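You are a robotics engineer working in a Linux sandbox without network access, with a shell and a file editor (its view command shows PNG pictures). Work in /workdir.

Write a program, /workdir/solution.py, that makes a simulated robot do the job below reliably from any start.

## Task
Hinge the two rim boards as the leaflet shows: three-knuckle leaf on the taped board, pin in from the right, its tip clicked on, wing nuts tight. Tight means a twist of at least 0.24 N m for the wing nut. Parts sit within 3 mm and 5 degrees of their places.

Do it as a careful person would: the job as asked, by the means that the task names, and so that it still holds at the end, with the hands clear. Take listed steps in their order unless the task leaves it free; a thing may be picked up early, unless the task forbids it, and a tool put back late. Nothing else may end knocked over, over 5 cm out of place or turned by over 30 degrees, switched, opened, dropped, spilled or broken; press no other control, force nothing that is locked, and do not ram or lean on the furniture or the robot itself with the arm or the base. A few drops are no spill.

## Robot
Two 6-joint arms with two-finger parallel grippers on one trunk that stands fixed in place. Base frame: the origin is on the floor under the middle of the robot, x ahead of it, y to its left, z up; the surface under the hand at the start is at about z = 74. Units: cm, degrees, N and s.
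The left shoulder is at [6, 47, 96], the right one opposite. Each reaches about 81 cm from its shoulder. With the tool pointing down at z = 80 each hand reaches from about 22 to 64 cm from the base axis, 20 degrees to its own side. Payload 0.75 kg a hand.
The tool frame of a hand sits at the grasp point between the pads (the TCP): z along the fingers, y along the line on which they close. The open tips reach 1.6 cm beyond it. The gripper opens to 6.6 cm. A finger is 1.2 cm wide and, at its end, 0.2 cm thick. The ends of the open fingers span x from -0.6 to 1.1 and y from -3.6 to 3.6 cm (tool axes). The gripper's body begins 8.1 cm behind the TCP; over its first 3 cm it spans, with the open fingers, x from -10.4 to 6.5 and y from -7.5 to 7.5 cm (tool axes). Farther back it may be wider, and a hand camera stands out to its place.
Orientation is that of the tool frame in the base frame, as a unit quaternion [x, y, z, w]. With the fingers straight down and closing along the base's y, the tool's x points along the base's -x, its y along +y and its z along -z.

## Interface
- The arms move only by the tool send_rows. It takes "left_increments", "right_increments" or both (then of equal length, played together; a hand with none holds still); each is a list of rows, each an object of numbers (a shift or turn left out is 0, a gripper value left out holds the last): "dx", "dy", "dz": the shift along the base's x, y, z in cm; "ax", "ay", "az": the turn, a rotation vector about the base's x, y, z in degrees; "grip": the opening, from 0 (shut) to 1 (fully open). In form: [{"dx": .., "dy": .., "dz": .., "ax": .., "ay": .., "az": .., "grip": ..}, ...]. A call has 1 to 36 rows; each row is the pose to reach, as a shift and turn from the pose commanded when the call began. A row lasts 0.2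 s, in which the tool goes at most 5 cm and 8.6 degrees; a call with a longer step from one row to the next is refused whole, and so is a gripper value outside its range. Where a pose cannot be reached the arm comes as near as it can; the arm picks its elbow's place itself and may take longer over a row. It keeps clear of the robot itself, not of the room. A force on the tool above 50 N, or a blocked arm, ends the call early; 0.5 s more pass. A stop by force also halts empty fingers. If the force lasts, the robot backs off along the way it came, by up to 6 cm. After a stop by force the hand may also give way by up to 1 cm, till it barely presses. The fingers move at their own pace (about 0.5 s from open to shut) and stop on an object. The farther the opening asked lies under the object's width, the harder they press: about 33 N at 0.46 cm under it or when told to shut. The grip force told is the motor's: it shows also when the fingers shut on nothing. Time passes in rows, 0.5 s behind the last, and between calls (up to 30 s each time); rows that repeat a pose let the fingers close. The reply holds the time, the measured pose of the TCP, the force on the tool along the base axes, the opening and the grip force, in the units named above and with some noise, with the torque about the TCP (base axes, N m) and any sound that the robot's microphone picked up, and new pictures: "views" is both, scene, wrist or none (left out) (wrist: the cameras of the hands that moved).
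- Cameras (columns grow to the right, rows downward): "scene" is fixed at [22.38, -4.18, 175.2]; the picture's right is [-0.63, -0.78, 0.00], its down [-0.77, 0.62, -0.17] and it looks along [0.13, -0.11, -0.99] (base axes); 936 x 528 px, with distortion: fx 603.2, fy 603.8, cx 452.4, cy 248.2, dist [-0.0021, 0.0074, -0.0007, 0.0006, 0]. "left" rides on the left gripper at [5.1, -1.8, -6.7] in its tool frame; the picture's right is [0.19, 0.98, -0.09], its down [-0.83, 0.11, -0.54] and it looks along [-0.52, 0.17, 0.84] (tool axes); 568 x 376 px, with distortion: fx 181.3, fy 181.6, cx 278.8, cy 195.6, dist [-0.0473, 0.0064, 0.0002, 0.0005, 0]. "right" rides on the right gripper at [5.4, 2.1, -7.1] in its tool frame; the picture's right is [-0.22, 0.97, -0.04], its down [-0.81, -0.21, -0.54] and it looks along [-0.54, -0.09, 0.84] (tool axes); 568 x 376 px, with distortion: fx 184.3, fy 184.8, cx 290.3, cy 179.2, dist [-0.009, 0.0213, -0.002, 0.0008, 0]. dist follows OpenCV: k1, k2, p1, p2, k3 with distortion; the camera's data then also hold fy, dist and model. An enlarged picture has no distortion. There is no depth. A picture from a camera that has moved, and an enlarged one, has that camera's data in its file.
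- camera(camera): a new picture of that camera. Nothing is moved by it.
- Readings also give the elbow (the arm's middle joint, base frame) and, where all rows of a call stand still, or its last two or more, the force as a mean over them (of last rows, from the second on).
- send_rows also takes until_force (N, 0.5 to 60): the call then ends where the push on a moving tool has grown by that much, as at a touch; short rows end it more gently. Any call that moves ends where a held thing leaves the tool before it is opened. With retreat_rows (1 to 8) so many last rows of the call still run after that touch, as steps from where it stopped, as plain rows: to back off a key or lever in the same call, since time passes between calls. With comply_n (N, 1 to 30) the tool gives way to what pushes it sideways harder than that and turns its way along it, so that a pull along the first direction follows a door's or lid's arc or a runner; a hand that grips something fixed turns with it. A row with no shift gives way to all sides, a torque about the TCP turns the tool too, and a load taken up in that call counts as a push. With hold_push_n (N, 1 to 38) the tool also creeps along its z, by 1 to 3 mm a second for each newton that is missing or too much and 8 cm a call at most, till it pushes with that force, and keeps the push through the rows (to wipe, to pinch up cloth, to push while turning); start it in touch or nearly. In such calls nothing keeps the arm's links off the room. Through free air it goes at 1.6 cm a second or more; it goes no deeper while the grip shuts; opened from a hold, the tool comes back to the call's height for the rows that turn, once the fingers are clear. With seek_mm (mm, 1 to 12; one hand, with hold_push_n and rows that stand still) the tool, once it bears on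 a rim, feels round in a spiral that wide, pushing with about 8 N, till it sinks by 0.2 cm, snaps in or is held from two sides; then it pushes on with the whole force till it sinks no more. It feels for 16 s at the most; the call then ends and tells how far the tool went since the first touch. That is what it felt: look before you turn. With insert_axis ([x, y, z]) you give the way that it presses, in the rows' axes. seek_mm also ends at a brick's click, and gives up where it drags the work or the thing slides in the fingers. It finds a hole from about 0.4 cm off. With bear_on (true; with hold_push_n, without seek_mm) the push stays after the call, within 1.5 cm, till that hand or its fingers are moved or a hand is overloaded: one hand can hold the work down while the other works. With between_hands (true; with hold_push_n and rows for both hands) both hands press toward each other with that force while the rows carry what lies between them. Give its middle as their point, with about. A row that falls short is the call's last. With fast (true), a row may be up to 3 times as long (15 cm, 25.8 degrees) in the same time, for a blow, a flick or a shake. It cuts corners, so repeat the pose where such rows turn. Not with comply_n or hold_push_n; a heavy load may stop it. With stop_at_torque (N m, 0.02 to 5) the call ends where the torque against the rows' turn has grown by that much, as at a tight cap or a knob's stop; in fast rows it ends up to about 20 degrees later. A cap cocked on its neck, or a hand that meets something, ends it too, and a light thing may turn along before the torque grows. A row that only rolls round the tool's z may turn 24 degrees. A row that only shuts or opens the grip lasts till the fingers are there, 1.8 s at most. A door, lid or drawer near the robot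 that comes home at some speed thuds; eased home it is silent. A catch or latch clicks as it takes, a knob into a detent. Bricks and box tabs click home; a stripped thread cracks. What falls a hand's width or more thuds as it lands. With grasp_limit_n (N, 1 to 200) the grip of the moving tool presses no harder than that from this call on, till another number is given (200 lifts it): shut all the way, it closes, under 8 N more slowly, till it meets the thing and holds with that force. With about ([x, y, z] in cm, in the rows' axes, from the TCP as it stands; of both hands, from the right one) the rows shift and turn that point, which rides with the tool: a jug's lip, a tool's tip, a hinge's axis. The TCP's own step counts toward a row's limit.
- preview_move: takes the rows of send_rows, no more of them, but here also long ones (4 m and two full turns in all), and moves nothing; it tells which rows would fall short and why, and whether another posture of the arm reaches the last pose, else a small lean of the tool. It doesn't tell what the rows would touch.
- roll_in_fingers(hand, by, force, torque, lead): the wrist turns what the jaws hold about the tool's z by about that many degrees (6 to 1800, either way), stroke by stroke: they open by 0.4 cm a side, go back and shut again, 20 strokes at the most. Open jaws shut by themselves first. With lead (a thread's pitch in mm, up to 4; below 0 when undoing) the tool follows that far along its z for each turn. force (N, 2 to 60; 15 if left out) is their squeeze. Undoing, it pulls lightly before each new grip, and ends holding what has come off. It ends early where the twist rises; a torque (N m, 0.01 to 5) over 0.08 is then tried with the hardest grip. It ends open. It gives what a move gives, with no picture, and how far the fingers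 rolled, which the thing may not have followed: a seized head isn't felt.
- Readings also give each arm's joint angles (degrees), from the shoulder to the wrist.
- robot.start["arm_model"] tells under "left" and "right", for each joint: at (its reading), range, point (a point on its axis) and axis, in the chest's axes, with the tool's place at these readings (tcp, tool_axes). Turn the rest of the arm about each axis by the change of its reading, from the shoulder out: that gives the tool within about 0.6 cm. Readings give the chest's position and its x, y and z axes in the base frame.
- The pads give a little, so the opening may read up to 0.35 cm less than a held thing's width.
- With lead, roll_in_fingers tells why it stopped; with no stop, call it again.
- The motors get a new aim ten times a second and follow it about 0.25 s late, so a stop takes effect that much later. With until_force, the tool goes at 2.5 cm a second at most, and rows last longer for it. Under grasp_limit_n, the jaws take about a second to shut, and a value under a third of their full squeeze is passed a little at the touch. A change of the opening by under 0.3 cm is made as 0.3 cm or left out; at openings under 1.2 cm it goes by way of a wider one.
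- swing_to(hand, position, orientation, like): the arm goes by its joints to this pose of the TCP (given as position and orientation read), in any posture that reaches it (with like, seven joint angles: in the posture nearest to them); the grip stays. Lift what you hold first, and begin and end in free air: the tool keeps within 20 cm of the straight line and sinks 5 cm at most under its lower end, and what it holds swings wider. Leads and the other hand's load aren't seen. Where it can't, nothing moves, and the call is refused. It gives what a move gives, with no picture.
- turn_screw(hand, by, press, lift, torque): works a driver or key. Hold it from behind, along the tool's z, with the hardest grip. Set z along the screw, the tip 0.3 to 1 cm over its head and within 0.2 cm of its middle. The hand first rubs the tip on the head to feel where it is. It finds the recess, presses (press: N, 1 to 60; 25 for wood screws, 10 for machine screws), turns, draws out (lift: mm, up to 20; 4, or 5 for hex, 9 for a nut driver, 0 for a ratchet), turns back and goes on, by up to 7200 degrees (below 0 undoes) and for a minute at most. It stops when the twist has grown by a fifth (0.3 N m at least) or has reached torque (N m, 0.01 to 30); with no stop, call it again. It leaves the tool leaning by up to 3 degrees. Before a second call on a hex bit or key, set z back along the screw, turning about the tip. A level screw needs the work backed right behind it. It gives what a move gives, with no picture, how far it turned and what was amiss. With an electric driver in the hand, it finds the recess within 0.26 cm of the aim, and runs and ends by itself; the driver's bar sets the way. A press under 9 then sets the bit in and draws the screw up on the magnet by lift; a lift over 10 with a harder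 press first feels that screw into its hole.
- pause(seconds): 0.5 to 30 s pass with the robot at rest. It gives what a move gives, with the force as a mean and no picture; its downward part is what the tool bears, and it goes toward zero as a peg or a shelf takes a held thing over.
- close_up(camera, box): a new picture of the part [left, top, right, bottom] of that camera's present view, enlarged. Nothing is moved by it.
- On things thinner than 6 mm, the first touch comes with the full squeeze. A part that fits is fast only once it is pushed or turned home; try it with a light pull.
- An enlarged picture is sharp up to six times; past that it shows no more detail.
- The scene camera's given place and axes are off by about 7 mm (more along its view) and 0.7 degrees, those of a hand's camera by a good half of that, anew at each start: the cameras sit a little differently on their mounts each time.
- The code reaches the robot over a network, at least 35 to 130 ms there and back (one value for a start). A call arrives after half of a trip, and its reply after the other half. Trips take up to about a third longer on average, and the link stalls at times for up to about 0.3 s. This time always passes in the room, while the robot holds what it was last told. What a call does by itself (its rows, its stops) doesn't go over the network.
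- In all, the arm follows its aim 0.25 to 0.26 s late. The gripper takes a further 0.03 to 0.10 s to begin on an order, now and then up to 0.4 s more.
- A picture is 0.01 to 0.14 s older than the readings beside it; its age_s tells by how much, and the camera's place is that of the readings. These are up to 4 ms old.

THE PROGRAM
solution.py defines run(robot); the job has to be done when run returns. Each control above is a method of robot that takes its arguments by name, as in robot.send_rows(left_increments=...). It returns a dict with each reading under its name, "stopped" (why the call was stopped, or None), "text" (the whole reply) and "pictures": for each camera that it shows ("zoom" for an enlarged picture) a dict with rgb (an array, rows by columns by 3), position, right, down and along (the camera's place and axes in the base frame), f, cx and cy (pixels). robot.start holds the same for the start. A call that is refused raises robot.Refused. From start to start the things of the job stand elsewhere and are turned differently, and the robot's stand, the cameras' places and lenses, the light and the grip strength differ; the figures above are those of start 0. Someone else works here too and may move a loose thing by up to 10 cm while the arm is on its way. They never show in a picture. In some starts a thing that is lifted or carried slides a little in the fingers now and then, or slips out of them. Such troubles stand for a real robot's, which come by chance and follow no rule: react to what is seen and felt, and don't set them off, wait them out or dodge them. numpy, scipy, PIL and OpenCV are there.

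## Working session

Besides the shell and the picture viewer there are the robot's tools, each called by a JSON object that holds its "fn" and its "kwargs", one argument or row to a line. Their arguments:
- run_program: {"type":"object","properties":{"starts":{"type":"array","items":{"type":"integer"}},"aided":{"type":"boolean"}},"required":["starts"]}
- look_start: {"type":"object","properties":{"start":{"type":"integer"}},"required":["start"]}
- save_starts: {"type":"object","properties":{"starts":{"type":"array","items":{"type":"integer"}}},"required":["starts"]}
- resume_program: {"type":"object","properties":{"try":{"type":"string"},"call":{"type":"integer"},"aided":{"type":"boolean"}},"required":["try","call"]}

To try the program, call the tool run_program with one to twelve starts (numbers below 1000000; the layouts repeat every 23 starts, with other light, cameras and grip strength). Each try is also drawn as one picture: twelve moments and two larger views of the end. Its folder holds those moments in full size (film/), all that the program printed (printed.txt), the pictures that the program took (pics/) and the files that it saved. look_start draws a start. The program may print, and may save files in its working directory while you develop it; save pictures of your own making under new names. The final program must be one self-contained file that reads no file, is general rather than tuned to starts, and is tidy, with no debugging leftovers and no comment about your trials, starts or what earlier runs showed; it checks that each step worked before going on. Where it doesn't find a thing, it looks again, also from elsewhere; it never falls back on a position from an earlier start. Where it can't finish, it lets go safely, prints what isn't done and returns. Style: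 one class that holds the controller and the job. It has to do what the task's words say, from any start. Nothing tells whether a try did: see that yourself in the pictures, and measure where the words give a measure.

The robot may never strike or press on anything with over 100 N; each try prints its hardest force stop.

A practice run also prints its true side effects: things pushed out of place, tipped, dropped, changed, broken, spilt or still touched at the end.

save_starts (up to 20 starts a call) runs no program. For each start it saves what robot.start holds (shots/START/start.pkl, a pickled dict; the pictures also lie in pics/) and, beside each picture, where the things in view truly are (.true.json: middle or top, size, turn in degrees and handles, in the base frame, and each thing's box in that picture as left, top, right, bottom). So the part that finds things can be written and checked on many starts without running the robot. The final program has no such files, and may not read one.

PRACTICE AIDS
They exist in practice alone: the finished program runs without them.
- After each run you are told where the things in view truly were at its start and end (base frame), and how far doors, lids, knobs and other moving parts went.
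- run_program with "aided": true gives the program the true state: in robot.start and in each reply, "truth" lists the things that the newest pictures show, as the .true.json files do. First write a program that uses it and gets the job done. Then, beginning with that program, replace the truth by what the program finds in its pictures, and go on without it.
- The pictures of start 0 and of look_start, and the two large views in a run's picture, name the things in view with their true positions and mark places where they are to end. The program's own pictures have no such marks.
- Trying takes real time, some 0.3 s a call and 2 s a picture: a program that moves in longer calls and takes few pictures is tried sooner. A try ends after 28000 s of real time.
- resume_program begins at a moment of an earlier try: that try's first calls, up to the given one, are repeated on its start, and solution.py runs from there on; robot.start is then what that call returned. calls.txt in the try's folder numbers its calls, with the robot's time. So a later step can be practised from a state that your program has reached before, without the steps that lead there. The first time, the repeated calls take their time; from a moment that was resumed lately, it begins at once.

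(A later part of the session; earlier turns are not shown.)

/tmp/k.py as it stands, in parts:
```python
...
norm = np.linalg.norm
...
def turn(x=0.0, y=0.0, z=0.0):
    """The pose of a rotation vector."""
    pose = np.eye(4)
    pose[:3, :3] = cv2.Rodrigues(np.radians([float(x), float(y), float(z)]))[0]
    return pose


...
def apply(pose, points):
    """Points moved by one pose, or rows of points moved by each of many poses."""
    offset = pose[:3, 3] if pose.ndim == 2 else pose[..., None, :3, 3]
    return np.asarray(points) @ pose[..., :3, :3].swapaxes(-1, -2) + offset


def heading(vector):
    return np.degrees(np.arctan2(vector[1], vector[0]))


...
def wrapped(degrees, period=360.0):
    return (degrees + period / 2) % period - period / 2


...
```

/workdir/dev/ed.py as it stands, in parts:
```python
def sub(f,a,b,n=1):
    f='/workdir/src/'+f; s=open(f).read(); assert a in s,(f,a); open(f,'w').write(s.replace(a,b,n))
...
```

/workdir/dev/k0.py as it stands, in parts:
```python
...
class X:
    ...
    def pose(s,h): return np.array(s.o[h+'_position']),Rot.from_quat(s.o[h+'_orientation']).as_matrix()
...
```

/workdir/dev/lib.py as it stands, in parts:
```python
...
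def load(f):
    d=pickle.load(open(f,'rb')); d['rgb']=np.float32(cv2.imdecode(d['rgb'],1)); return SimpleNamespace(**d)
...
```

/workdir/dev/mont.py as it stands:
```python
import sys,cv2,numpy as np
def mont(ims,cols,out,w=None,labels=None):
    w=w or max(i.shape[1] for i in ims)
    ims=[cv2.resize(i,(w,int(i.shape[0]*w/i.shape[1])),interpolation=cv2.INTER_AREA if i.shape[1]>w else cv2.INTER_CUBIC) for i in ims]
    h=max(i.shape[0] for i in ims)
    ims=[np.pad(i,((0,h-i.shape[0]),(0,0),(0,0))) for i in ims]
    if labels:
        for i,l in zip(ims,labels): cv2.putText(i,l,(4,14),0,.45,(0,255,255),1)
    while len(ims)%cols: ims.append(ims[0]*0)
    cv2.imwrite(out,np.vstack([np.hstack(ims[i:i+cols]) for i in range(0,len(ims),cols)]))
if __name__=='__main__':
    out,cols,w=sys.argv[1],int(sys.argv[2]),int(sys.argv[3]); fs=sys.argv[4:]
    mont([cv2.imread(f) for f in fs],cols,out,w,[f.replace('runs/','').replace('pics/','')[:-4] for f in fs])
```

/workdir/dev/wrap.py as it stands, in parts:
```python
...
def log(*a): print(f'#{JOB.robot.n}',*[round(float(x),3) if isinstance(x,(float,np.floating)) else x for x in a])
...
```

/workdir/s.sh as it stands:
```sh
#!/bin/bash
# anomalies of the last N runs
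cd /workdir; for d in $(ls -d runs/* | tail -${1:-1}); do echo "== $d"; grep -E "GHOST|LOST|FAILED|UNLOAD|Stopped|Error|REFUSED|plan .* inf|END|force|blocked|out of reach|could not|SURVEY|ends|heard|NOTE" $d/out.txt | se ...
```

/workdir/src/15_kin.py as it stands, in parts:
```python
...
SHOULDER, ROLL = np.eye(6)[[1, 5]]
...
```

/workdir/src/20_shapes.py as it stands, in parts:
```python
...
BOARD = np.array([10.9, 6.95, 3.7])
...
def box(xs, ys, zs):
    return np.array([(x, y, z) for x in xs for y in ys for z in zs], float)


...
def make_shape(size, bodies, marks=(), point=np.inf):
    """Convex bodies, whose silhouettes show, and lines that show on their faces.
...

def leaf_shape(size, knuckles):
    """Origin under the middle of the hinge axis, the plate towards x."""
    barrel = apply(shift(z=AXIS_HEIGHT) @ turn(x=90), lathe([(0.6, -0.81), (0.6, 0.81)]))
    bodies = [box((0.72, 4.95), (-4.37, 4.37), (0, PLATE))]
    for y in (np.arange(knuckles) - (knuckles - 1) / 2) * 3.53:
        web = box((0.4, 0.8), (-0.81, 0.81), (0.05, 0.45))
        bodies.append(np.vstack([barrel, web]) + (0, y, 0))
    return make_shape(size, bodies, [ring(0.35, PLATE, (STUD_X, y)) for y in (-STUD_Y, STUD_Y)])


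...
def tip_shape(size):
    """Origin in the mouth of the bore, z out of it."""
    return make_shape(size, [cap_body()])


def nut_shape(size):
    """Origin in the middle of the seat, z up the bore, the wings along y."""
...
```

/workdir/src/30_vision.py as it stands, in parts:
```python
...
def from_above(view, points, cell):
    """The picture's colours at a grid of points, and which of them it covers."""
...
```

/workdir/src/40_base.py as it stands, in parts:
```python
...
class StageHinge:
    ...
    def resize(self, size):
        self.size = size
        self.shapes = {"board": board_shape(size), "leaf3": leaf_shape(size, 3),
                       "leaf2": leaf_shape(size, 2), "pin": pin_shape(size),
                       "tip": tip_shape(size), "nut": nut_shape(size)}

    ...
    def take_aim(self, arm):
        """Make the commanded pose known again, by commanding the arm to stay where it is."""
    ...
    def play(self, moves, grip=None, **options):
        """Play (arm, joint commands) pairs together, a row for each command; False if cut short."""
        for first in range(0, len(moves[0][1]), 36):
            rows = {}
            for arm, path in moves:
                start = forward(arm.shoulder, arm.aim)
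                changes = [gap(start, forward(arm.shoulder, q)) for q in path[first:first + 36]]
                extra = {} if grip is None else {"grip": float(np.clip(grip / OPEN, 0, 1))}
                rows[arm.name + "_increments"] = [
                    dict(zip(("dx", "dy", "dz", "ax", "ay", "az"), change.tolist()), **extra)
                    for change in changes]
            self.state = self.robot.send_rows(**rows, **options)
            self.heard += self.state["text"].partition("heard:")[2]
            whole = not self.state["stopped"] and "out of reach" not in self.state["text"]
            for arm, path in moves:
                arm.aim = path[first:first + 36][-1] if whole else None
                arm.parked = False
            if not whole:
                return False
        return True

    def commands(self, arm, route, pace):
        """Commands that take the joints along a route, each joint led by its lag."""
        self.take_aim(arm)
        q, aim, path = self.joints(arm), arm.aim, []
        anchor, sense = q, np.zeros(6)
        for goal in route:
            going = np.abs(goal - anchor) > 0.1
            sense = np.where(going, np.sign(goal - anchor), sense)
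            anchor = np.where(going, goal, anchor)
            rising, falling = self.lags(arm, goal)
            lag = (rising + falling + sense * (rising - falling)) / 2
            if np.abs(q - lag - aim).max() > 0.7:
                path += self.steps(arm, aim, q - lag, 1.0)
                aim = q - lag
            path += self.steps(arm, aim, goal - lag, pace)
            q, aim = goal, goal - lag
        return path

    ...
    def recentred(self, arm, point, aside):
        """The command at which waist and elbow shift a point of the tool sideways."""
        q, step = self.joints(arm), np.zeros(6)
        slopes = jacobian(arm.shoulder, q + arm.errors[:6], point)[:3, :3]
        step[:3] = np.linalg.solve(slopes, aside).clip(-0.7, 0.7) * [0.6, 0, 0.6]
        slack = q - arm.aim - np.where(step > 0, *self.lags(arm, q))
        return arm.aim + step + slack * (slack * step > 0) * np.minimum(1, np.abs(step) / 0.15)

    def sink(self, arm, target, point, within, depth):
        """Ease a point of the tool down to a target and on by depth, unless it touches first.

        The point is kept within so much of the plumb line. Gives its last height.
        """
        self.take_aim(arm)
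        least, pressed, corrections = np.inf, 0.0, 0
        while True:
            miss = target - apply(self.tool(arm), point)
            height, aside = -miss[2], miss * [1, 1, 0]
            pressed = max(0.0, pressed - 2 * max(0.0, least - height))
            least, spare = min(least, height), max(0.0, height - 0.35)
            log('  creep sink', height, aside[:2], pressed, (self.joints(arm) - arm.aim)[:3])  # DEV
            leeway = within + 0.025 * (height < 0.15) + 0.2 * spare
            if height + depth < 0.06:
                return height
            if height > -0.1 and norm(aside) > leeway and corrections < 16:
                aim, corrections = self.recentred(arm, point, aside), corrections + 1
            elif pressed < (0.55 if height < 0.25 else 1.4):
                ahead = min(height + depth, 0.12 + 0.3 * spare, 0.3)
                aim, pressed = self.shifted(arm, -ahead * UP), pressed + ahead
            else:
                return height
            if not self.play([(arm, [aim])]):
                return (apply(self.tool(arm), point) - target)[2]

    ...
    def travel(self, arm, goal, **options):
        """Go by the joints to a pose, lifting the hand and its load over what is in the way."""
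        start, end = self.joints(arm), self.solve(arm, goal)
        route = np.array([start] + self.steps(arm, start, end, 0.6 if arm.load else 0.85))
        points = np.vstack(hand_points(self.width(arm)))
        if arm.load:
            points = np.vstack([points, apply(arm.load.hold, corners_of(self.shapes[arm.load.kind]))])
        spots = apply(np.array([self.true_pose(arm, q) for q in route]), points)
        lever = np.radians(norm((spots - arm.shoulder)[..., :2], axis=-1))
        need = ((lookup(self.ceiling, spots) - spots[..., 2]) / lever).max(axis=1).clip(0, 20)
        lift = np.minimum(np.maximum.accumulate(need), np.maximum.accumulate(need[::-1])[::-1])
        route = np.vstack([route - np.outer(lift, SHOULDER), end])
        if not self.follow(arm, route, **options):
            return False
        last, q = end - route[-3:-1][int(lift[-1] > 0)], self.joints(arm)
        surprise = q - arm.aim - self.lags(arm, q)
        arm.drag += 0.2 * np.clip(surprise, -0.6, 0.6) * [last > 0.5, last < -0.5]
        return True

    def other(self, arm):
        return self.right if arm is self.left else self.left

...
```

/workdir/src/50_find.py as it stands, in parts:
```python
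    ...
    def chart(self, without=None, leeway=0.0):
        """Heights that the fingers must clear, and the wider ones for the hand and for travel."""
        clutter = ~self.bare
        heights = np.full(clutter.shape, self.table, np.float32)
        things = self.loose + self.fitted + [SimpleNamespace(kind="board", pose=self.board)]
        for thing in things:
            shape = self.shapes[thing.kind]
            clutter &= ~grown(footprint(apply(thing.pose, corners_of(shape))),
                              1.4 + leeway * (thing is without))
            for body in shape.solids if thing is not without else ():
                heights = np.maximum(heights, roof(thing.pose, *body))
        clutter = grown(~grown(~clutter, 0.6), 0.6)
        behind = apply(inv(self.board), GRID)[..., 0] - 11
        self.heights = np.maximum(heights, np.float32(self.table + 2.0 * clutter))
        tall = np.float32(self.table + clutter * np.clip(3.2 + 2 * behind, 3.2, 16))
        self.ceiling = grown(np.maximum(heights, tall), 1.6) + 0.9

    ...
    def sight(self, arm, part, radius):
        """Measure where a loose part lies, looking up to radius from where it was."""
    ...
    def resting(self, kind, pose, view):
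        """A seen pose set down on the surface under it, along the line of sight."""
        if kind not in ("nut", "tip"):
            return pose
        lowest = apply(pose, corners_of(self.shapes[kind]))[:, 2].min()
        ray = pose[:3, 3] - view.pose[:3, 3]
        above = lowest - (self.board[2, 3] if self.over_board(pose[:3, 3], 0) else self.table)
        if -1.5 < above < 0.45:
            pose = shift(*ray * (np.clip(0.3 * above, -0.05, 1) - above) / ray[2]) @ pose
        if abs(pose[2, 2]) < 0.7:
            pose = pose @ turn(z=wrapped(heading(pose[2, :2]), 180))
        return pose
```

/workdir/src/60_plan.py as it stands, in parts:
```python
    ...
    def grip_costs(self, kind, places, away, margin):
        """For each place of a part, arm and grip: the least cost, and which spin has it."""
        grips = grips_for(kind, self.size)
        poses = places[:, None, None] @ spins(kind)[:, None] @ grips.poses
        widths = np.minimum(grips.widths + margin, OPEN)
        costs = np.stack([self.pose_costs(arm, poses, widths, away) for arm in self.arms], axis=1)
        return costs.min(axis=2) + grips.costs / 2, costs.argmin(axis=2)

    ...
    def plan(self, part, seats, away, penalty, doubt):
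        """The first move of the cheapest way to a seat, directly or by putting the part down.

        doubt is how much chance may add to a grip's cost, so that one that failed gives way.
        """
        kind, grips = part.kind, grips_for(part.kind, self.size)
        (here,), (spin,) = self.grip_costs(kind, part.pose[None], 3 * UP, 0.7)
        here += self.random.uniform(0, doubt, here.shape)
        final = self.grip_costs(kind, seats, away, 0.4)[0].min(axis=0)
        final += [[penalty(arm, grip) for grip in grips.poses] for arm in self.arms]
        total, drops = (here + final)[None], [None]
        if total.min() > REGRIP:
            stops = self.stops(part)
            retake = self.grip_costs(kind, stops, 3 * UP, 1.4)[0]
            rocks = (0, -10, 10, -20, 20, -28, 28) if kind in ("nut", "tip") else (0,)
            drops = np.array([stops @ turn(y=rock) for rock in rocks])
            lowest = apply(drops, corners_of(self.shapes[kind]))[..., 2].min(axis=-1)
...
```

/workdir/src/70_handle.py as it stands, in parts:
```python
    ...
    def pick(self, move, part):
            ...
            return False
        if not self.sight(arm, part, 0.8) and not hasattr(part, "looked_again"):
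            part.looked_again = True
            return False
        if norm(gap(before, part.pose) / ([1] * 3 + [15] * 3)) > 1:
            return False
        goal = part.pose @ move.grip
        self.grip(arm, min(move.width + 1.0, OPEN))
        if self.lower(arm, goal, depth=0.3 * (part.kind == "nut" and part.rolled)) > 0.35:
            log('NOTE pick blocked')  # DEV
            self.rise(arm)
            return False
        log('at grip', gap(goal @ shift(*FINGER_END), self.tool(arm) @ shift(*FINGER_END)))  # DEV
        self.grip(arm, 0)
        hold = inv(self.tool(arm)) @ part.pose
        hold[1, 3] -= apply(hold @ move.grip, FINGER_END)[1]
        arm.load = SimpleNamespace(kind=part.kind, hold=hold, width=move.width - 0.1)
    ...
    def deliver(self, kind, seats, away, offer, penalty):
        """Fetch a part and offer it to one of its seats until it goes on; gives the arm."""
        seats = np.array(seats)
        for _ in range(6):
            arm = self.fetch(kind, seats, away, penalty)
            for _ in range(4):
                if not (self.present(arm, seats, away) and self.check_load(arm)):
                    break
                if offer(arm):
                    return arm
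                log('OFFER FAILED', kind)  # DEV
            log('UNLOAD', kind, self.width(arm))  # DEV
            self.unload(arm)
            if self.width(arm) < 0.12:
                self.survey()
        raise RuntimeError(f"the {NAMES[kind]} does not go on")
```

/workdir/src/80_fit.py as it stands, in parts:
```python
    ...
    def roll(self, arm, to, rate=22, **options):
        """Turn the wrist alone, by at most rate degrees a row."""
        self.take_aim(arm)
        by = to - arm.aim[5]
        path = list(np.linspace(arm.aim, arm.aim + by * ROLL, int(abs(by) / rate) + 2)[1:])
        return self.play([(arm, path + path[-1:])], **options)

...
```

View /workdir/dev/a.jpg

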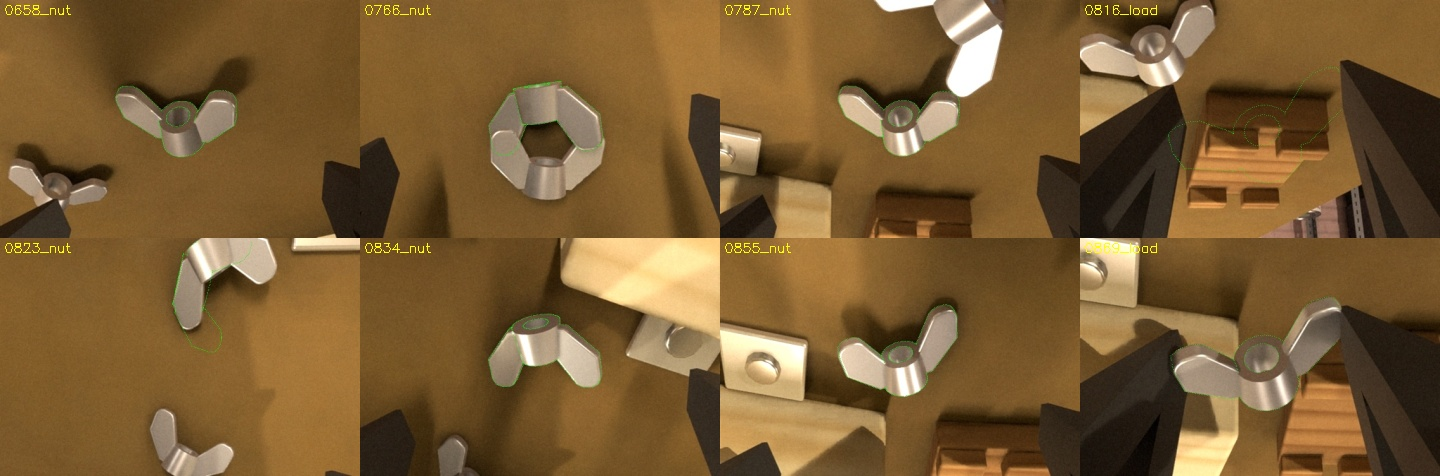

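```bash
cd /workdir && for r in "420 449" "900 919" "1098 1123" "1307 1329" "1336 1363"; do set -- $r; awk -v a=$1 -v b=$2 '{n=$1; sub("#","",n); if (n+0>=a && n+0<=b) print}' runs/043_start1/out.txt | grep sink | python3 -c "
import sys,re
print(' | '.join('%d %d,%d s%.1f e%.1f'%(100*r[0],100*r[1],100*r[2],r[5],r[6]) for r in ([float(x) for x in re.findall(r'-?\d+\.\d*',l)] for l in sys.stdin)));print()"; done; sed -n 1,200p dev/lib.py | grep -n "^def"
```

```text
58 8,2 s0.6 e-0.1 | 38 5,4 s0.6 e0.1 | 42 -3,-2 s0.5 e0.0 | 25 4,3 s0.4 e0.3 | 15 -6,10 s0.3 e0.4 | 15 -6,10 s0.3 e0.5 | 10 -5,11 s0.4 e0.6 | 9 -5,11 s0.4 e0.6 | 9 -5,10 s0.4 e0.7 | 9 -5,10 s0.4 e0.8 | 10 -7,6 s0.5 e0.7 | 10 -7,6 s0.5 e0.8 | 9 -6,6 s0.5 e0.7 | 9 -6,7 s0.5 e0.6 | 9 -6,7 s0.5 e0.7 | 9 -7,6 s0.5 e0.8 | 11 -9,5 s0.5 e0.8 | 10 -8,6 s0.5 e0.5 | 10 -8,6 s0.5 e0.4 | 9 -10,4 s0.5 e0.4 | 5 -11,9 s0.5 e0.1 | 5 -11,9 s0.4 e0.1 | 5 -11,9 s0.3 e0.1 | 5 -11,9 s0.1 e0.1 | 6 -12,9 s-0.0 e0.1 | 6 -12,8 s-0.1 e0.1

92 -14,-13 s0.3 e0.7 | 38 20,22 s0.3 e0.6 | 39 17,14 s0.4 e0.9 | 55 -2,-7 s0.8 e0.3 | 54 -4,-4 s0.6 e0.4 | 27 -2,2 s0.7 e0.2 | 23 0,3 s0.6 e0.3 | 12 -1,0 s0.7 e0.1 | 11 -4,-4 s0.6 e0.0 | 14 -13,-12 s0.6 e-0.1 | 0 -15,-9 s0.5 e0.1 | -19 -15,-1 s0.4 e0.1 | -19 -15,-1 s0.4 e-0.1 | -19 -15,-1 s0.3 e-0.1 | -19 -15,-1 s0.2 e-0.2 | -19 -15,-1 s0.1 e-0.2 | -19 -15,-1 s0.1 e-0.3

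71 -10,1 s0.5 e0.2 | 63 -10,2 s0.4 e0.1 | 46 -10,1 s0.4 e0.1 | 46 -11,-7 s0.3 e0.2 | 18 6,2 s0.4 e0.1 | 5 7,9 s0.6 e0.4 | 8 5,5 s0.6 e0.7 | 17 -1,-2 s0.6 e0.4 | 6 -6,-5 s0.7 e0.2 | 7 -7,-7 s0.6 e-0.0 | 10 -11,-14 s0.6 e-0.2 | 10 -11,-15 s0.6 e-0.3 | 0 -15,-27 s0.6 e-0.4 | 0 -13,-23 s0.5 e-0.7 | -1 -11,-15 s0.4 e-0.7 | -6 -4,-5 s0.1 e-0.5 | -8 -4,-3 s0.0 e-0.4 | -20 -12,10 s-0.0 e-0.4 | -20 -12,10 s-0.1 e-0.4 | -20 -12,11 s-0.3 e-0.4 | -20 -12,10 s-0.4 e-0.5 | -21 -13,10 s-0.5 e-0.4 | -21 -14,10 s-0.6 e-0.4

142 -33,-28 s3.0 e-1.7 | 118 -13,-20 s3.0 e-1.6 | 83 5,0 s3.0 e-1.3 | 64 12,10 s2.7 e-0.8 | 118 -19,-36 s2.7 e-0.7 | 119 -30,-27 s2.7 e-1.1 | 114 -27,-23 s2.8 e-1.5 | 95 -11,-8 s2.7 e-1.5 | 95 -12,-7 s2.5 e-1.7 | 92 -16,-13 s2.2 e-1.7 | 63 -5,4 s2.3 e-1.5 | 59 -9,0 s2.0 e-1.4 | 52 -6,-1 s1.9 e-1.4 | 49 -12,-7 s1.7 e-1.3 | 32 -5,-2 s1.8 e-1.3 | 27 -5,-1 s1.6 e-1.1 | 28 -6,-3 s1.5 e-1.1 | 27 -3,-1 s1.6 e-1.4 | 27 -3,0 s1.5 e-1.4 | 27 -3,0 s1.4 e-1.4 | 22 -2,3 s1.2 e-1.3

72 -27,-5 s1.5 e-1.3 | 71 -22,-10 s1.6 e-1.6 | 44 -6,5 s1.5 e-1.3 | 44 -2,1 s1.5 e-1.3 | 42 6,-7 s1.4 e-1.4 | 29 10,-1 s1.6 e-1.5 | 63 -20,-28 s1.6 e-1.3 | 64 -28,-26 s1.7 e-1.9 | 50 -14,-18 s1.6 e-1.9 | 31 -9,2 s1.7 e-2.0 | 18 0,12 s1.7 e-1.8 | 94 -47,-51 s1.7 e-1.3 | 96 -43,-46 s1.6 e-1.6 | 83 -34,-40 s1.7 e-1.9 | 35 -12,-11 s1.6 e-1.2 | 35 -12,-11 s1.6 e-1.5 | 15 4,2 s1.7 e-1.5 | 15 4,2 s1.6 e-1.6 | 15 4,2 s1.5 e-1.6 | 14 4,2 s1.4 e-1.7 | 5 -3,3 s1.4 e-1.7 | -3 -9,2 s1.4 e-1.7 | -4 -9,1 s1.4 e-1.8 | -4 -10,1 s1.3 e-1.9 | -4 -10,1 s1.2 e-1.9 | -5 -10,0 s1.1 e-1.8 | -5 -12,0 s1.0 e-1.9

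5:def draw(view,items,gain=1.3,n=500):
11:def zooms(run): 
13:def scale(s): return np.diag([s,s,s,1.])
14:def reading(o,h):
16:def fit_shape(bodies,th0,sth,items,spread,reaches):
44:def load(f):
46:def truth(start):
52:def job(run,tag='cal'):
54:def log(*a): print(*a)
55:def show(*a): pass
```

```bash
cd /workdir && sed -n 44,53p dev/lib.py; python3 - <<E
import sys; sys.path.insert(0,'dev')
from lib import *
import glob
ims=[]
for f in sorted(glob.glob('runs/043_start1/v/0*.pkl')):
    n=int(f[-8:-4])
    if 696<=n<=723:
        v=load(f); g=np.stack(np.meshgrid(np.arange(16,-16,-.08),np.arange(14,-14,-.08),[-3.7*v.size+.3],indexing='ij'),-1)[:,:,0]
        im,c=from_above(v,apply(v.board,g.reshape(-1,3)).reshape(g.shape),.08)
        if c.mean()>.8:
            im=np.clip(im[:,:,::-1]*1.2,0,255).astype('u1').copy()
            for k in range(-14,15,2):
                for m in range(-12,13,2): cv2.circle(im,(int((14-m*v.size)/.08),int((16-k*v.size)/.08)),1+(k%10==0 and m%10==0),(0,0,255),-1)
            ims.append(im)
cv2.imwrite('dev/a.jpg',np.hstack(ims[-4:])); print(len(ims))
E
```

```text
def load(f):
    d=pickle.load(open(f,'rb')); d['rgb']=np.float32(cv2.imdecode(d['rgb'],1)); return SimpleNamespace(**d)
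def truth(start):
    T={};N={'three':'leaf3','two-k':'leaf2','ball-':'pin','pin t':'tip','wing ':'nut'}
    for l in open('/workdir/dev/all.txt').read().split('-- ')[1+start%23].split('\n')[1:]:
        l=l.strip()
        if l[:5] in N: T.setdefault(N[l[:5]],[]).append(np.array(l.split('|')[0].split()[-3:],float))
    return T
def job(run,tag='cal'):
    n,d=pickle.load(open(f'/workdir/runs/{run}/ck_{tag}.pkl','rb')); j=StageHinge.__new__(StageHinge); vars(j).update(d); j.resize(j.size); j.random=np.random.default_rng(0); return j
4
```

View /workdir/dev/a.jpg

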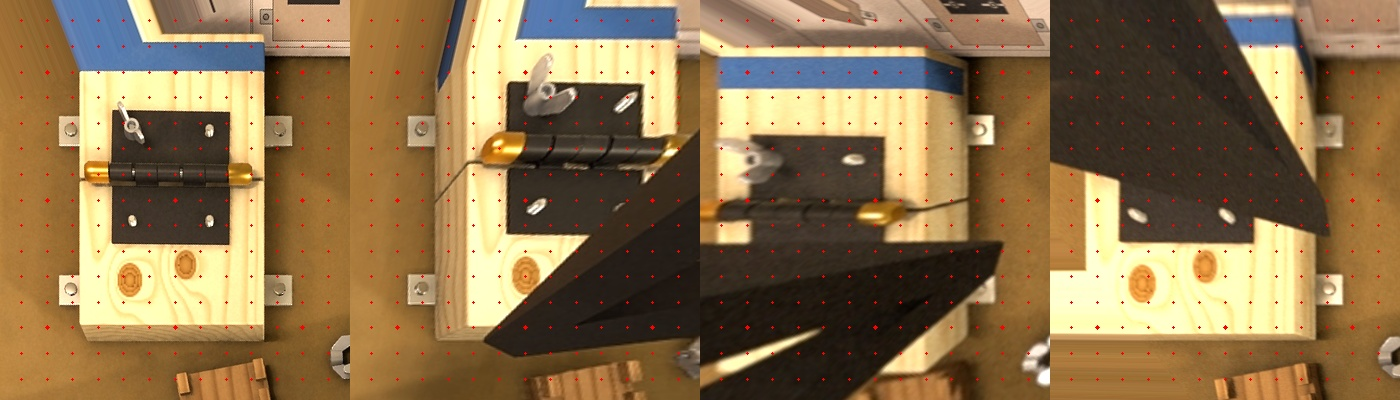

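```bash
cd /workdir && python3 - <<'E'
import sys; sys.path.insert(0,'dev')
from ed import *
sub('20_shapes.py','''def leaf_shape(''','''def brackets_shape(size):
    """The lugs that hold the boards to the table."""
    return make_shape(size, [box(xs, (side * BOARD[1], side * 9.1), (-BOARD[2], 0.6 - BOARD[2]))
                             for xs in ((4.2, 6.55), (-8.2, -5.85)) for side in (1, -1)])


def leaf_shape(''')
sub('40_base.py','''"tip": tip_shape(size), "nut": nut_shape(size)}''','''"tip": tip_shape(size), "nut": nut_shape(size),
                       "brackets": brackets_shape(size)}''')
sub('50_find.py','''[SimpleNamespace(kind="board", pose=self.board)]''','''[SimpleNamespace(kind=kind, pose=self.board)
                                             for kind in ("board", "brackets")]''')
sub('40_base.py','''            for arm, path in moves:
                arm.aim = path[first:first + 36][-1] if whole else None
                arm.parked = False
            if not whole:
                return False
''','''            for arm, path in moves:
                arm.aim, arm.parked = path[first:first + 36][-1], False
            if not whole:
                self.left.aim = self.right.aim = None
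                return False
''')
sub('40_base.py','''        arm.drag += 0.2 * np.clip(surprise, -0.6, 0.6) * [last > 0.5, last < -0.5]
''','''        arm.drag += 0.2 * np.clip(surprise, -0.6, 0.6) * [last > 0.5, last < -0.5]
        if max(-surprise[0, :3].min(), surprise[1, :3].max()) > 0.9:
            log('NOTE aim off', arm.name, q - arm.aim)  # DEV
            arm.aim = None
''')
sub('40_base.py','''            if height > -0.1 and norm(aside) > leeway and corrections < 16:
                aim, corrections = self.recentred(arm, point, aside), corrections + 1
''','''            if height > 0 and norm(aside) > leeway and corrections < 16:
                aim = self.recentred(arm, point, aside)
                corrections += 1 if height > 0.15 else 3
''')
sub('40_base.py','(0.55 if height < 0.25 else 1.4)','(0.55 if height < 0.17 else 1.2)')
sub('50_find.py','pose = pose @ turn(z=wrapped(heading(pose[2, :2]), 180))','pose = pose @ turn(z=0.7 * wrapped(heading(pose[2, :2]), 180))')
sub('50_find.py','''        """A seen pose set down on the surface under it, along the line of sight."""''','''        """A seen pose set down on the surface under it, along the line of sight.

        A nut that has rolled on to a wing is taken nearly level, one finger down at that wing.
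        """''')
sub('60_plan.py','''        final = self.grip_costs(kind, seats''','''        if kind == "nut" and part.rolled:
            here += 25 * (1 + (part.pose @ grips.poses)[:, 2, 2])
        final = self.grip_costs(kind, seats''')
sub('70_handle.py','depth=0.3 * (part.kind','depth=0.6 * (part.kind')
sub('80_fit.py','''        self.take_aim(arm)
        by = to - arm.aim[5]
        path = list(np.linspace(arm.aim, arm.aim + by * ROLL, int(abs(by) / rate) + 2)[1:])
        return self.play([(arm, path + path[-1:])], **options)
''','''        for _ in range(4):
            self.take_aim(arm)
            by = to - arm.aim[5]
            path = list(np.linspace(arm.aim, arm.aim + by * ROLL, int(abs(by) / rate) + 2)[1:])
            if self.play([(arm, path + path[-1:])], **options):
                return True
            if "left the tool" not in self.state["text"]:
                break
        return False
''')
sub('80_fit.py','"""Turn the wrist alone, by at most rate degrees a row."""','"""Turn the wrist alone, by at most rate degrees a row; False if it meets resistance."""')
E
./go.sh
```

```text
(no output)
```

{"fn": "run_program", "kwargs": {
  "starts": [0,3,8,11,12,5],
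  "aided": true
}}

```text
start 0: the program ran to its end; ended at 2347 s after 1550 calls; force stops 5, the hardest at 51 N; side effects: none; picture: runs/044_start0/film.png
truly, at the start (base frame, cm): three-knuckle stage hinge leaf middle [39.2, 6.2, 76.5], turned 98.0 degrees; two-knuckle stage hinge leaf middle [49.8, 1.9, 76.5], turned 103.0 degrees; ball-head pin middle [32.1, -16.1, 75.4], turned -29.0 degrees; pin tip middle [38.1, -4.3, 74.7], turned 93.0 degrees; wing nut middle [38.1, -30.6, 74.6], turned 141.0 degrees; wing nut middle [27.6, -30.3, 74.6], turned 11.0 degrees; wing nut middle [46.8, -37.0, 74.6], turned -66.0 degrees; wing nut middle [51.3, -44.2, 74.6], turned -33.0 degrees; pin rest middle [32.0, -16.3, 74.9], turned -119.0 degrees; leaf rest middle [45.0, 3.4, 74.9], turned -110.0 degrees; cross screwdriver middle [47.0, 15.8, 75.4], turned -44.0 degrees; cross-head screw middle [54.7, 22.8, 75.9], turned -79.0 degrees; wedge middle [44.0, 30.8, 74.8], turned -55.0 degrees; cross-head screw middle [58.0, 23.4, 75.9], turned -79.0 degrees; screw block middle [59.7, 23.7, 74.9], turned -79.0 degrees
truly, at the end (base frame, cm): three-knuckle stage hinge leaf middle [49.3, -16.5, 78.4], turned -104.0 degrees; two-knuckle stage hinge leaf middle [45.1, -15.6, 78.4], turned -103.0 degrees; ball-head pin middle [47.2, -16.3, 78.5], turned 166.0 degrees; pin tip middle [48.5, -10.8, 78.5], turned 162.0 degrees; wing nut middle [44.6, -12.6, 78.8], turned -64.0 degrees; wing nut middle [43.3, -18.2, 78.8], turned 145.0 degrees; wing nut middle [49.9, -19.7, 78.8], turned 99.0 degrees; wing nut middle [51.1, -14.1, 78.8], turned -91.0 degrees; eye hook middle [45.6, 45.9, 76.1], turned -51.0 degrees; wedge middle [44.0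, 30.8, 74.8], turned -55.0 degrees; pin rest middle [32.0, -16.3, 74.9], turned -119.0 degrees; hanger block middle [63.4, 51.5, 78.2], turned 167.0 degrees; cross-head screw middle [54.7, 22.8, 75.9], turned -79.0 degrees; cross screwdriver middle [47.0, 15.8, 75.4], turned -44.0 degrees; cross-head screw middle [58.0, 23.4, 75.9], turned -79.0 degrees

start 3: the program ran to its end; ended at 3422 s after 1835 calls; force stops 0; side effects: none; picture: runs/044_start3/film.png
truly, at the start (base frame, cm): three-knuckle stage hinge leaf middle [36.3, 24.9, 76.8], turned -56.0 degrees; two-knuckle stage hinge leaf middle [46.2, 27.0, 76.8], turned 76.0 degrees; ball-head pin middle [40.4, -15.1, 75.8], turned 1.0 degrees; pin tip middle [35.9, 5.9, 75.1], turned 147.0 degrees; wing nut middle [50.2, -16.9, 75.0], turned -45.0 degrees; wing nut middle [32.1, -9.4, 75.2], turned -50.0 degrees; wing nut middle [59.3, -9.6, 75.0], turned 49.0 degrees; wing nut middle [64.7, -19.3, 75.0], turned 33.0 degrees; pin rest middle [40.4, -15.4, 75.3], turned -89.0 degrees; leaf rest middle [41.4, 25.7, 75.2], turned -84.0 degrees; cross screwdriver middle [39.8, 34.1, 75.8], turned 10.0 degrees; screw block middle [40.5, 44.2, 75.3], turned -81.0 degrees
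truly, at the end (base frame, cm): three-knuckle stage hinge leaf middle [51.1, 4.1, 78.7], turned -79.0 degrees; two-knuckle stage hinge leaf middle [47.0, 3.3, 78.7], turned -80.0 degrees; ball-head pin middle [49.1, 3.3, 78.8], turned -169.0 degrees; pin tip middle [48.1, 8.7, 78.8], turned 12.0 degrees; wing nut middle [51.8, 7.0, 79.1], turned 30.0 degrees; wing nut middle [45.4, 5.9, 79.1], turned 8.0 degrees; wing nut middle [52.7, 1.5, 79.1], turned 55.0 degrees; wing nut middle [46.3, 0.4, 79.1], turned -156.0 degrees; wedge middle [30.2, 54.5, 75.2], turned 25.0 degrees; screw block middle [40.5, 44.2, 75.3], turned -81.0 degrees; cross screwdriver middle [39.8, 34.1, 75.8], turned 10.0 degrees; pin rest middle [38.5, -16.7, 75.3], turned -73.0 degrees; eye hook middle [28.2, 67.2, 76.4], turned -77.0 degrees; hanger block middle [38.3, 72.4, 78.5], turned -170.0 degrees; leaf rest middle [41.5, 25.6, 75.2], turned -84.0 degrees; leaflet middle [63.6, 60.0, 88.3], turned -80.0 degrees

start 8: the program ran to its end; ended at 2203 s after 1021 calls; force stops 0; side effects: none; picture: runs/044_start8/film.png
truly, at the start (base frame, cm): three-knuckle stage hinge leaf middle [35.0, 25.6, 77.1], turned -102.0 degrees; two-knuckle stage hinge leaf middle [46.4, 25.2, 77.1], turned 76.0 degrees; ball-head pin middle [32.2, 0.8, 76.1], turned -14.0 degrees; pin tip middle [28.1, -8.3, 75.4], turned 118.0 degrees; wing nut middle [47.3, -10.9, 75.3], turned -45.0 degrees; wing nut middle [33.3, -8.9, 75.3], turned -75.0 degrees; wing nut middle [41.9, -5.3, 75.5], turned -168.0 degrees; wing nut middle [40.6, -10.9, 75.3], turned -20.0 degrees; leaf rest middle [40.3, 25.1, 75.5], turned -96.0 degrees; pin rest middle [32.1, 0.6, 75.6], turned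 -104.0 degrees; cross screwdriver middle [44.3, 34.1, 76.1], turned 0.0 degrees; cross-head screw middle [39.4, 42.2, 76.6], turned -98.0 degrees; cross-head screw middle [42.8, 41.7, 76.6], turned -98.0 degrees; cross-head screw middle [36.0, 42.6, 76.6], turned -98.0 degrees; cross-head screw middle [46.1, 41.3, 76.6], turned -98.0 degrees; screw block middle [41.1, 41.9, 75.6], turned -98.0 degrees
truly, at the end (base frame, cm): three-knuckle stage hinge leaf middle [49.3, 4.7, 79.1], turned -83.0 degrees; two-knuckle stage hinge leaf middle [45.0, 4.1, 79.1], turned -82.0 degrees; ball-head pin middle [44.4, -15.5, 75.2], turned -84.0 degrees; pin tip middle [28.1, -8.3, 75.4], turned 118.0 degrees; wing nut middle [47.3, -10.9, 75.3], turned -45.0 degrees; wing nut middle [33.3, -8.9, 75.3], turned -75.0 degrees; wing nut middle [41.9, -5.3, 75.5], turned -168.0 degrees; wing nut middle [40.6, -10.9, 75.3], turned -20.0 degrees; cross-head screw middle [36.0, 42.6, 76.6], turned -98.0 degrees; wedge middle [32.1, 50.9, 75.5], turned 19.0 degrees; cross-head screw middle [39.4, 42.2, 76.6], turned -98.0 degrees; cross-head screw middle [42.8, 41.7, 76.6], turned -98.0 degrees; screw block middle [41.1, 41.9, 75.6], turned -98.0 degrees; cross-head screw middle [46.1, 41.3, 76.6], turned -98.0 degrees; cross screwdriver middle [44.3, 34.1, 76.1], turned 0.0 degrees; eye hook middle [22.7, 70.4, 76.8], turned -112.0 degrees

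start 11: the program ran to its end; ended at 2221 s after 1184 calls; force stops 0; side effects: none; picture: runs/044_start11/film.png
truly, at the start (base frame, cm): three-knuckle stage hinge leaf middle [42.8, 12.8, 76.5], turned 101.0 degrees; two-knuckle stage hinge leaf middle [52.8, 20.3, 76.5], turned -63.0 degrees; ball-head pin middle [32.2, -12.2, 75.5], turned -176.0 degrees; pin tip middle [33.6, 4.6, 74.9], turned -140.0 degrees; wing nut middle [39.1, -9.4, 74.6], turned 30.0 degrees; wing nut middle [47.7, -19.7, 74.6], turned -180.0 degrees; wing nut middle [54.3, -13.9, 74.6], turned 160.0 degrees; wing nut middle [43.4, -17.1, 74.6], turned -89.0 degrees; pin rest middle [32.3, -12.4, 74.9], turned -86.0 degrees; leaf rest middle [48.0, 16.4, 74.8], turned -55.0 degrees; cross screwdriver middle [48.0, 30.3, 75.5], turned -6.0 degrees
truly, at the end (base frame, cm): three-knuckle stage hinge leaf middle [55.1, -0.9, 78.7], turned -94.0 degrees; two-knuckle stage hinge leaf middle [50.5, -0.5, 78.7], turned -93.0 degrees; ball-head pin middle [52.8, -1.1, 78.8], turned 177.0 degrees; pin tip middle [53.2, 5.0, 78.8], turned -4.0 degrees; wing nut middle [49.0, -3.6, 79.1], turned 129.0 degrees; wing nut middle [49.5, 2.5, 79.1], turned -140.0 degrees; wing nut middle [56.6, 2.1, 79.1], turned 176.0 degrees; wing nut middle [56.2, -4.0, 79.1], turned 165.0 degrees; wedge middle [43.5, 44.5, 74.8], turned -29.0 degrees; eye hook middle [39.3, 67.2, 76.2], turned -79.0 degrees; cross screwdriver middle [48.0, 30.3, 75.5], turned -6.0 degrees; cross-head screw middle [53.1, 39.0, 76.0], turned -84.0 degrees; cross-head screw middle [56.8, 39.4, 76.0], turned -84.0 degrees; screw block middle [58.6, 39.6, 75.0], turned -84.0 degrees; cross-head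 screw middle [60.5, 39.8, 76.0], turned -84.0 degrees; pin rest middle [32.1, -12.5, 74.9], turned -85.0 degrees

start 12: the program ran to its end; ended at 2268 s after 953 calls; force stops 0; side effects: none; picture: runs/044_start12/film.png
truly, at the start (base frame, cm): three-knuckle stage hinge leaf middle [55.6, 16.9, 77.2], turned -131.0 degrees; two-knuckle stage hinge leaf middle [67.2, 16.4, 77.2], turned 83.0 degrees; ball-head pin middle [37.4, -13.0, 76.2], turned -6.0 degrees; pin tip middle [46.0, 7.1, 75.6], turned -65.0 degrees; wing nut middle [49.1, -16.9, 75.4], turned -118.0 degrees; wing nut middle [41.7, -24.3, 75.4], turned -6.0 degrees; wing nut middle [56.0, -14.1, 75.4], turned 40.0 degrees; wing nut middle [60.1, -30.0, 75.4], turned -174.0 degrees; pin rest middle [37.6, -13.6, 75.7], turned -148.0 degrees; cross screwdriver middle [57.6, 26.1, 76.2], turned -11.0 degrees; leaf rest middle [62.0, 16.3, 75.6], turned -93.0 degrees; cross-head screw middle [54.1, 35.8, 76.7], turned -114.0 degrees; cross-head screw middle [57.3, 34.4, 76.7], turned -114.0 degrees; cross-head screw middle [60.5, 33.0, 76.7], turned -114.0 degrees; screw block middle [58.9, 33.7, 75.7], turned -114.0 degrees
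truly, at the end (base frame, cm): three-knuckle stage hinge leaf middle [57.6, -5.3, 79.3], turned -99.0 degrees; two-knuckle stage hinge leaf middle [53.3, -4.6, 79.3], turned -99.0 degrees; ball-head pin middle [55.4, -5.3, 79.4], turned 171.0 degrees; pin tip middle [46.0, 7.1, 75.6], turned -65.0 degrees; wing nut middle [49.1, -16.9, 75.4], turned -118.0 degrees; wing nut middle [41.7, -24.3, 75.4], turned -6.0 degrees; wing nut middle [56.0, -14.1, 75.4], turned 40.0 degrees; wing nut middle [60.1, -30.0, 75.4], turned -174.0 degrees; wedge middle [48.5, 43.4, 75.6], turned 21.0 degrees; cross-head screw middle [54.1, 35.8, 76.7], turned -114.0 degrees; cross-head screw middle [57.3, 34.4, 76.7], turned -114.0 degrees; eye hook middle [53.0, 66.7, 76.9], turned -72.0 degrees; screw block middle [58.9, 33.7, 75.7], turned -114.0 degrees; pin rest middle [37.6, -13.6, 75.7], turned -148.0 degrees; cross-head screw middle [60.5, 33.0, 76.7], turned -114.0 degrees; cross screwdriver middle [57.6, 26.1, 76.2], turned -11.0 degrees

start 5: the program ran to its end; ended at 2046 s after 820 calls; force stops 0; side effects: none; picture: runs/044_start5/film.png
truly, at the start (base frame, cm): three-knuckle stage hinge leaf middle [37.5, 22.4, 75.8], turned -153.0 degrees; two-knuckle stage hinge leaf middle [49.2, 22.7, 75.8], turned 95.0 degrees; ball-head pin middle [28.3, -3.5, 74.7], turned -170.0 degrees; pin tip middle [29.6, 12.0, 73.9], turned 0.0 degrees; wing nut middle [35.7, -15.5, 73.8], turned -77.0 degrees; wing nut middle [25.6, -13.2, 73.8], turned 174.0 degrees; wing nut middle [45.4, -3.2, 73.8], turned 45.0 degrees; wing nut middle [53.8, -17.8, 73.8], turned -165.0 degrees; leaf rest middle [42.6, 22.4, 74.1], turned -85.0 degrees; cross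 screwdriver middle [37.6, 31.8, 74.6], turned 19.0 degrees; pin rest middle [28.4, -3.7, 74.1], turned -80.0 degrees; cross-head screw middle [42.3, 40.8, 75.1], turned -65.0 degrees; screw block middle [47.0, 43.0, 74.1], turned -65.0 degrees; leaflet middle [69.7, 1.6, 87.1], turned -89.0 degrees; wedge middle [25.7, 52.0, 74.0], turned 33.0 degrees
truly, at the end (base frame, cm): three-knuckle stage hinge leaf middle [46.7, 5.2, 77.7], turned -89.0 degrees; two-knuckle stage hinge leaf middle [42.4, 5.1, 77.7], turned -89.0 degrees; ball-head pin middle [28.3, -3.5, 74.7], turned -170.0 degrees; pin tip middle [29.6, 12.0, 73.9], turned 0.0 degrees; wing nut middle [35.7, -15.5, 73.8], turned -77.0 degrees; wing nut middle [25.6, -13.2, 73.8], turned 174.0 degrees; wing nut middle [45.4, -3.2, 73.8], turned 45.0 degrees; wing nut middle [53.8, -17.8, 73.8], turned -165.0 degrees; wedge middle [25.7, 52.0, 74.0], turned 33.0 degrees; cross-head screw middle [42.3, 40.8, 75.1], turned -65.0 degrees; eye hook middle [23.8, 64.8, 75.3], turned -90.0 degrees; cross-head screw middle [45.4, 42.3, 75.1], turned -65.0 degrees; cross screwdriver middle [37.6, 31.8, 74.6], turned 19.0 degrees; screw block middle [47.0, 43.0, 74.1], turned -65.0 degrees; cross-head screw middle [48.5, 43.7, 75.1], turned -65.0 degrees; cross-head screw middle [51.6, 45.2, 75.1], turned -65.0 degrees
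```

```bash
cd /workdir && ./s.sh 6 1100
```

```text
== runs/044_start0
#83 NOTE aim off left [ 0.1 -0.13 1.96 0.01 -0.91 -0.31]|#95 NOTE aim off right [ 0.11 -0.22 1.8 -0.14 -0.98 0.42]|#98 SURVEY|#208 OFFER FAILED leaf2|#248 OFFER FAILED leaf2|#422 NOTE aim off left [ 0.07 -0.21 2.04 -0.1 -0.36 -0.03]| #500 ['row 2 (left hand): the force on the tool passed its limit at 51 N (the readings are from after the sto|#510 ends 0.615| #574 ['row 2 (left hand): the force on the tool passed its limit at 50 N (the readings are from after the sto|#584 ends 0.63| #652 ['row 2 (left hand): the force on the tool passed its limit at 50 N (the readings are from after the sto|#662 ends 0.636| #734 ['row 2 (left hand): the force on the tool passed its limit at 50 N (the readings are from after the sto|#744 ends 0.619| #820 ['heard: snap']|#829 ends 0.184| #844 ['row 1 (right hand): the force on the tool passed its limit at 50 N (the readings are from after the st|#844 LOST AT PICK 1.59 1.138|#1550 END 8 t 2346.5 real 1794|

== runs/044_start11
#98 SURVEY| #398 ['heard: snap']|#613 GHOST nut [38.5 -9.4 74.45]|#640 SURVEY|#1184 END 8 t 2221.0 real 1619|

== runs/044_start12
#7 NOTE aim off left [ 0.39 -0.27 1.72 0.02 -0.32 -0.04]|#10 NOTE aim off left [ 0.24 -0.25 1.85 0.01 -0.23 0.15]|#100 SURVEY|#129 NOTE aim off right [-0.01 -0.12 1.95 -0.3 -0.3 0.66]|#144 NOTE aim off right [ 0.06 -0.16 2.7 -0.13 -1.33 0.6 ]|#334 plan tip inf left 1.495 128.497 None|#363 SURVEY|#365 plan tip inf left 1.495 130.64 None|#393 SURVEY|#395 plan tip inf left 1.495 131.316 None|#425 SURVEY|#427 plan tip inf left 1.495 129.934 None|#454 SURVEY|#456 plan tip inf left 1.495 130.716 None|#485 SURVEY|#487 plan tip inf left 1.495 129.94 None|#515 SURVEY|#517 plan tip inf left 1.495 130.01 None|#546 SURVEY|#548 plan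 tip inf left 1.495 129.93 None|#577 SURVEY|#579 plan tip inf left 1.495 130.205 None|#608 SURVEY|#610 plan tip inf left 1.495 130.465 None|#639 SURVEY|#641 plan tip inf left 1.495 129.877 None|#673 SURVEY|#675 plan tip inf left 1.495 130.113 None|#704 SURVEY|#706 plan tip inf left 1.495 130.147 None|#735 SURVEY|#737 plan tip inf left 1.495 130.524 None|#765 SURVEY|#767 plan tip inf left 1.495 129.741 None|#795 SURVEY|#797 plan tip inf left 1.495 130.228 None|#825 SURV

== runs/044_start3
#7 NOTE aim off left [ 0.33 0. 1.9 -0.05 -0.9 0.21]|#100 SURVEY|#102 GHOST leaf3 [ 46.78 -29.68 75.23]|#132 SURVEY|#148 NOTE aim off left [-0.06 -0.44 2.64 0.18 -1.07 -0.6 ]|#264 OFFER FAILED leaf2|#360 OFFER FAILED pin| #567 ['heard: snap']|#771 plan nut inf left 3.084 40.589 None|#800 SURVEY|#1172 NOTE aim off left [ 0.32 2.08 -0.46 0.04 -0.68 0.13]|#1333 plan nut inf left 3.084 40.095 None|#1362 SURVEY|#1364 plan nut inf left 3.084 37.693 None|#1394 SURVEY|#1396 plan nut inf left 3.084 39.016 None|#1423 SURVEY|#1425 plan nut inf left 3.084 40.172 None|#1455 SURVEY|#1457 plan nut inf left 3.084 41.263 None|#1485 SURVEY|#1487 plan nut inf left 3.084 41.087 None|#1517 SURVEY|#1566 LOST AT PICK 0.0 3.084|#1576 GHOST nut [ 44.38 -15.05 75.1 ]|#1605 SURVEY|#1835 END 8 t 3421.8 real 2624|

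== runs/044_start5
#98 SURVEY|#189 GHOST pin [28.77 -3.31 74.42]|#217 SURVEY|#219 GHOST pin [48.1 40.76 74.42]|#248 SURVEY|#253 GHOST pin [55.49 3.28 77.52]|#281 SURVEY|#286 GHOST pin [55.27 8.53 77.52]|#314 SURVEY|#320 GHOST pin [34.2 2.11 74.42]|#350 SURVEY|#352 GHOST pin [50.09 23.79 74.42]|#381 SURVEY|#386 GHOST pin [34. 6.11 74.42]|#413 SURVEY|#415 GHOST pin [43.67 33.59 74.42]|#442 SURVEY|#444 GHOST pin [45.29 39.45 74.42]|#472 SURVEY|#477 GHOST pin [45.31 18.61 74.42]|#505 SURVEY|#507 GHOST pin [64.29 35.6 74.42]|#537 SURVEY|#542 GHOST pin [35.91 19.81 74.42]|#571 SURVEY|#576 GHOST pin [35.83 12.13 74.42]|#605 SURVEY|#607 GHOST pin [35.49 29.4 74.42]|#635 SURVEY|#637 GHOST pin [53.37 21.37 74.42]|#665 SURVEY|#667 GHOST pin [ 51.71 -22.2 74.42]|#695 SURVEY|#697 GHOST pin [ 64.11 -21.41 74.42]|#724 SURVEY|#726 GHOST pin [59.26 20.13 74.42]|#755 SURVEY|#757 GHOST pin [50.09 19.19 74.42]|#781 NOTE aim off right [-0.13 -0.13 1.71 0.09 -0.81 -0. ]|#786 SURVEY|#791 GHOST pin [ 31.35 -22.42 74.42]|#820 SURVEY| raise RuntimeError(f"the {NAMES[kind]} could not be picked up")|RuntimeError: the pin could no

== runs/044_start8
#97 SURVEY|#191 OFFER FAILED leaf2|#281 OFFER FAILED pin|#323 OFFER FAILED pin|#358 OFFER FAILED pin|#410 OFFER FAILED pin|#410 UNLOAD pin 1.3|#432 GHOST pin [ 44.6 -15.68 75.09]|#461 SURVEY|#467 GHOST pin [45.54 25.38 78.38]|#495 SURVEY|#497 GHOST pin [40.39 25.72 76.19]|#526 SURVEY|#528 GHOST pin [47.71 33.21 76.19]|#555 SURVEY|#560 GHOST pin [36.82 23.51 76.19]|#588 SURVEY|#593 GHOST pin [57.44 5.37 79.27]|#622 SURVEY|#627 GHOST pin [30.54 24.38 76.19]|#656 SURVEY|#661 GHOST pin [56.92 9.11 79.27]|#685 NOTE aim off right [-0.52 -0.15 1.45 0.12 -0.54 -0.24]|#691 SURVEY|#696 GHOST pin [34.91 26.39 76.19]|#724 SURVEY|#726 GHOST pin [53.17 26.26 76.19]|#755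 NOTE aim off right [ 0.06 0.11 1.41 -0.15 -0.23 -0.2 ]|#758 SURVEY|#763 GHOST pin [21.99 -7.5 76.19]|#791 SURVEY|#793 GHOST pin [37.18 31.76 76.19]|#820 SURVEY|#825 GHOST pin [36.3 4.12 76.19]|#853 SURVEY|#858 GHOST pin [40.35 21.07 76.19]|#885 SURVEY|#890 GHOST pin [42.58 10.51 76.19]|#920 SURVEY|#925 GHOST pin [47.2 11.18 76.19]|#954 SURVEY|#956 GHOST pin [60.28 39.54 76.19]|#985 SURVEY|#990 GHOST pin [25.27 -7.93 76.19]|#1010 NO
```

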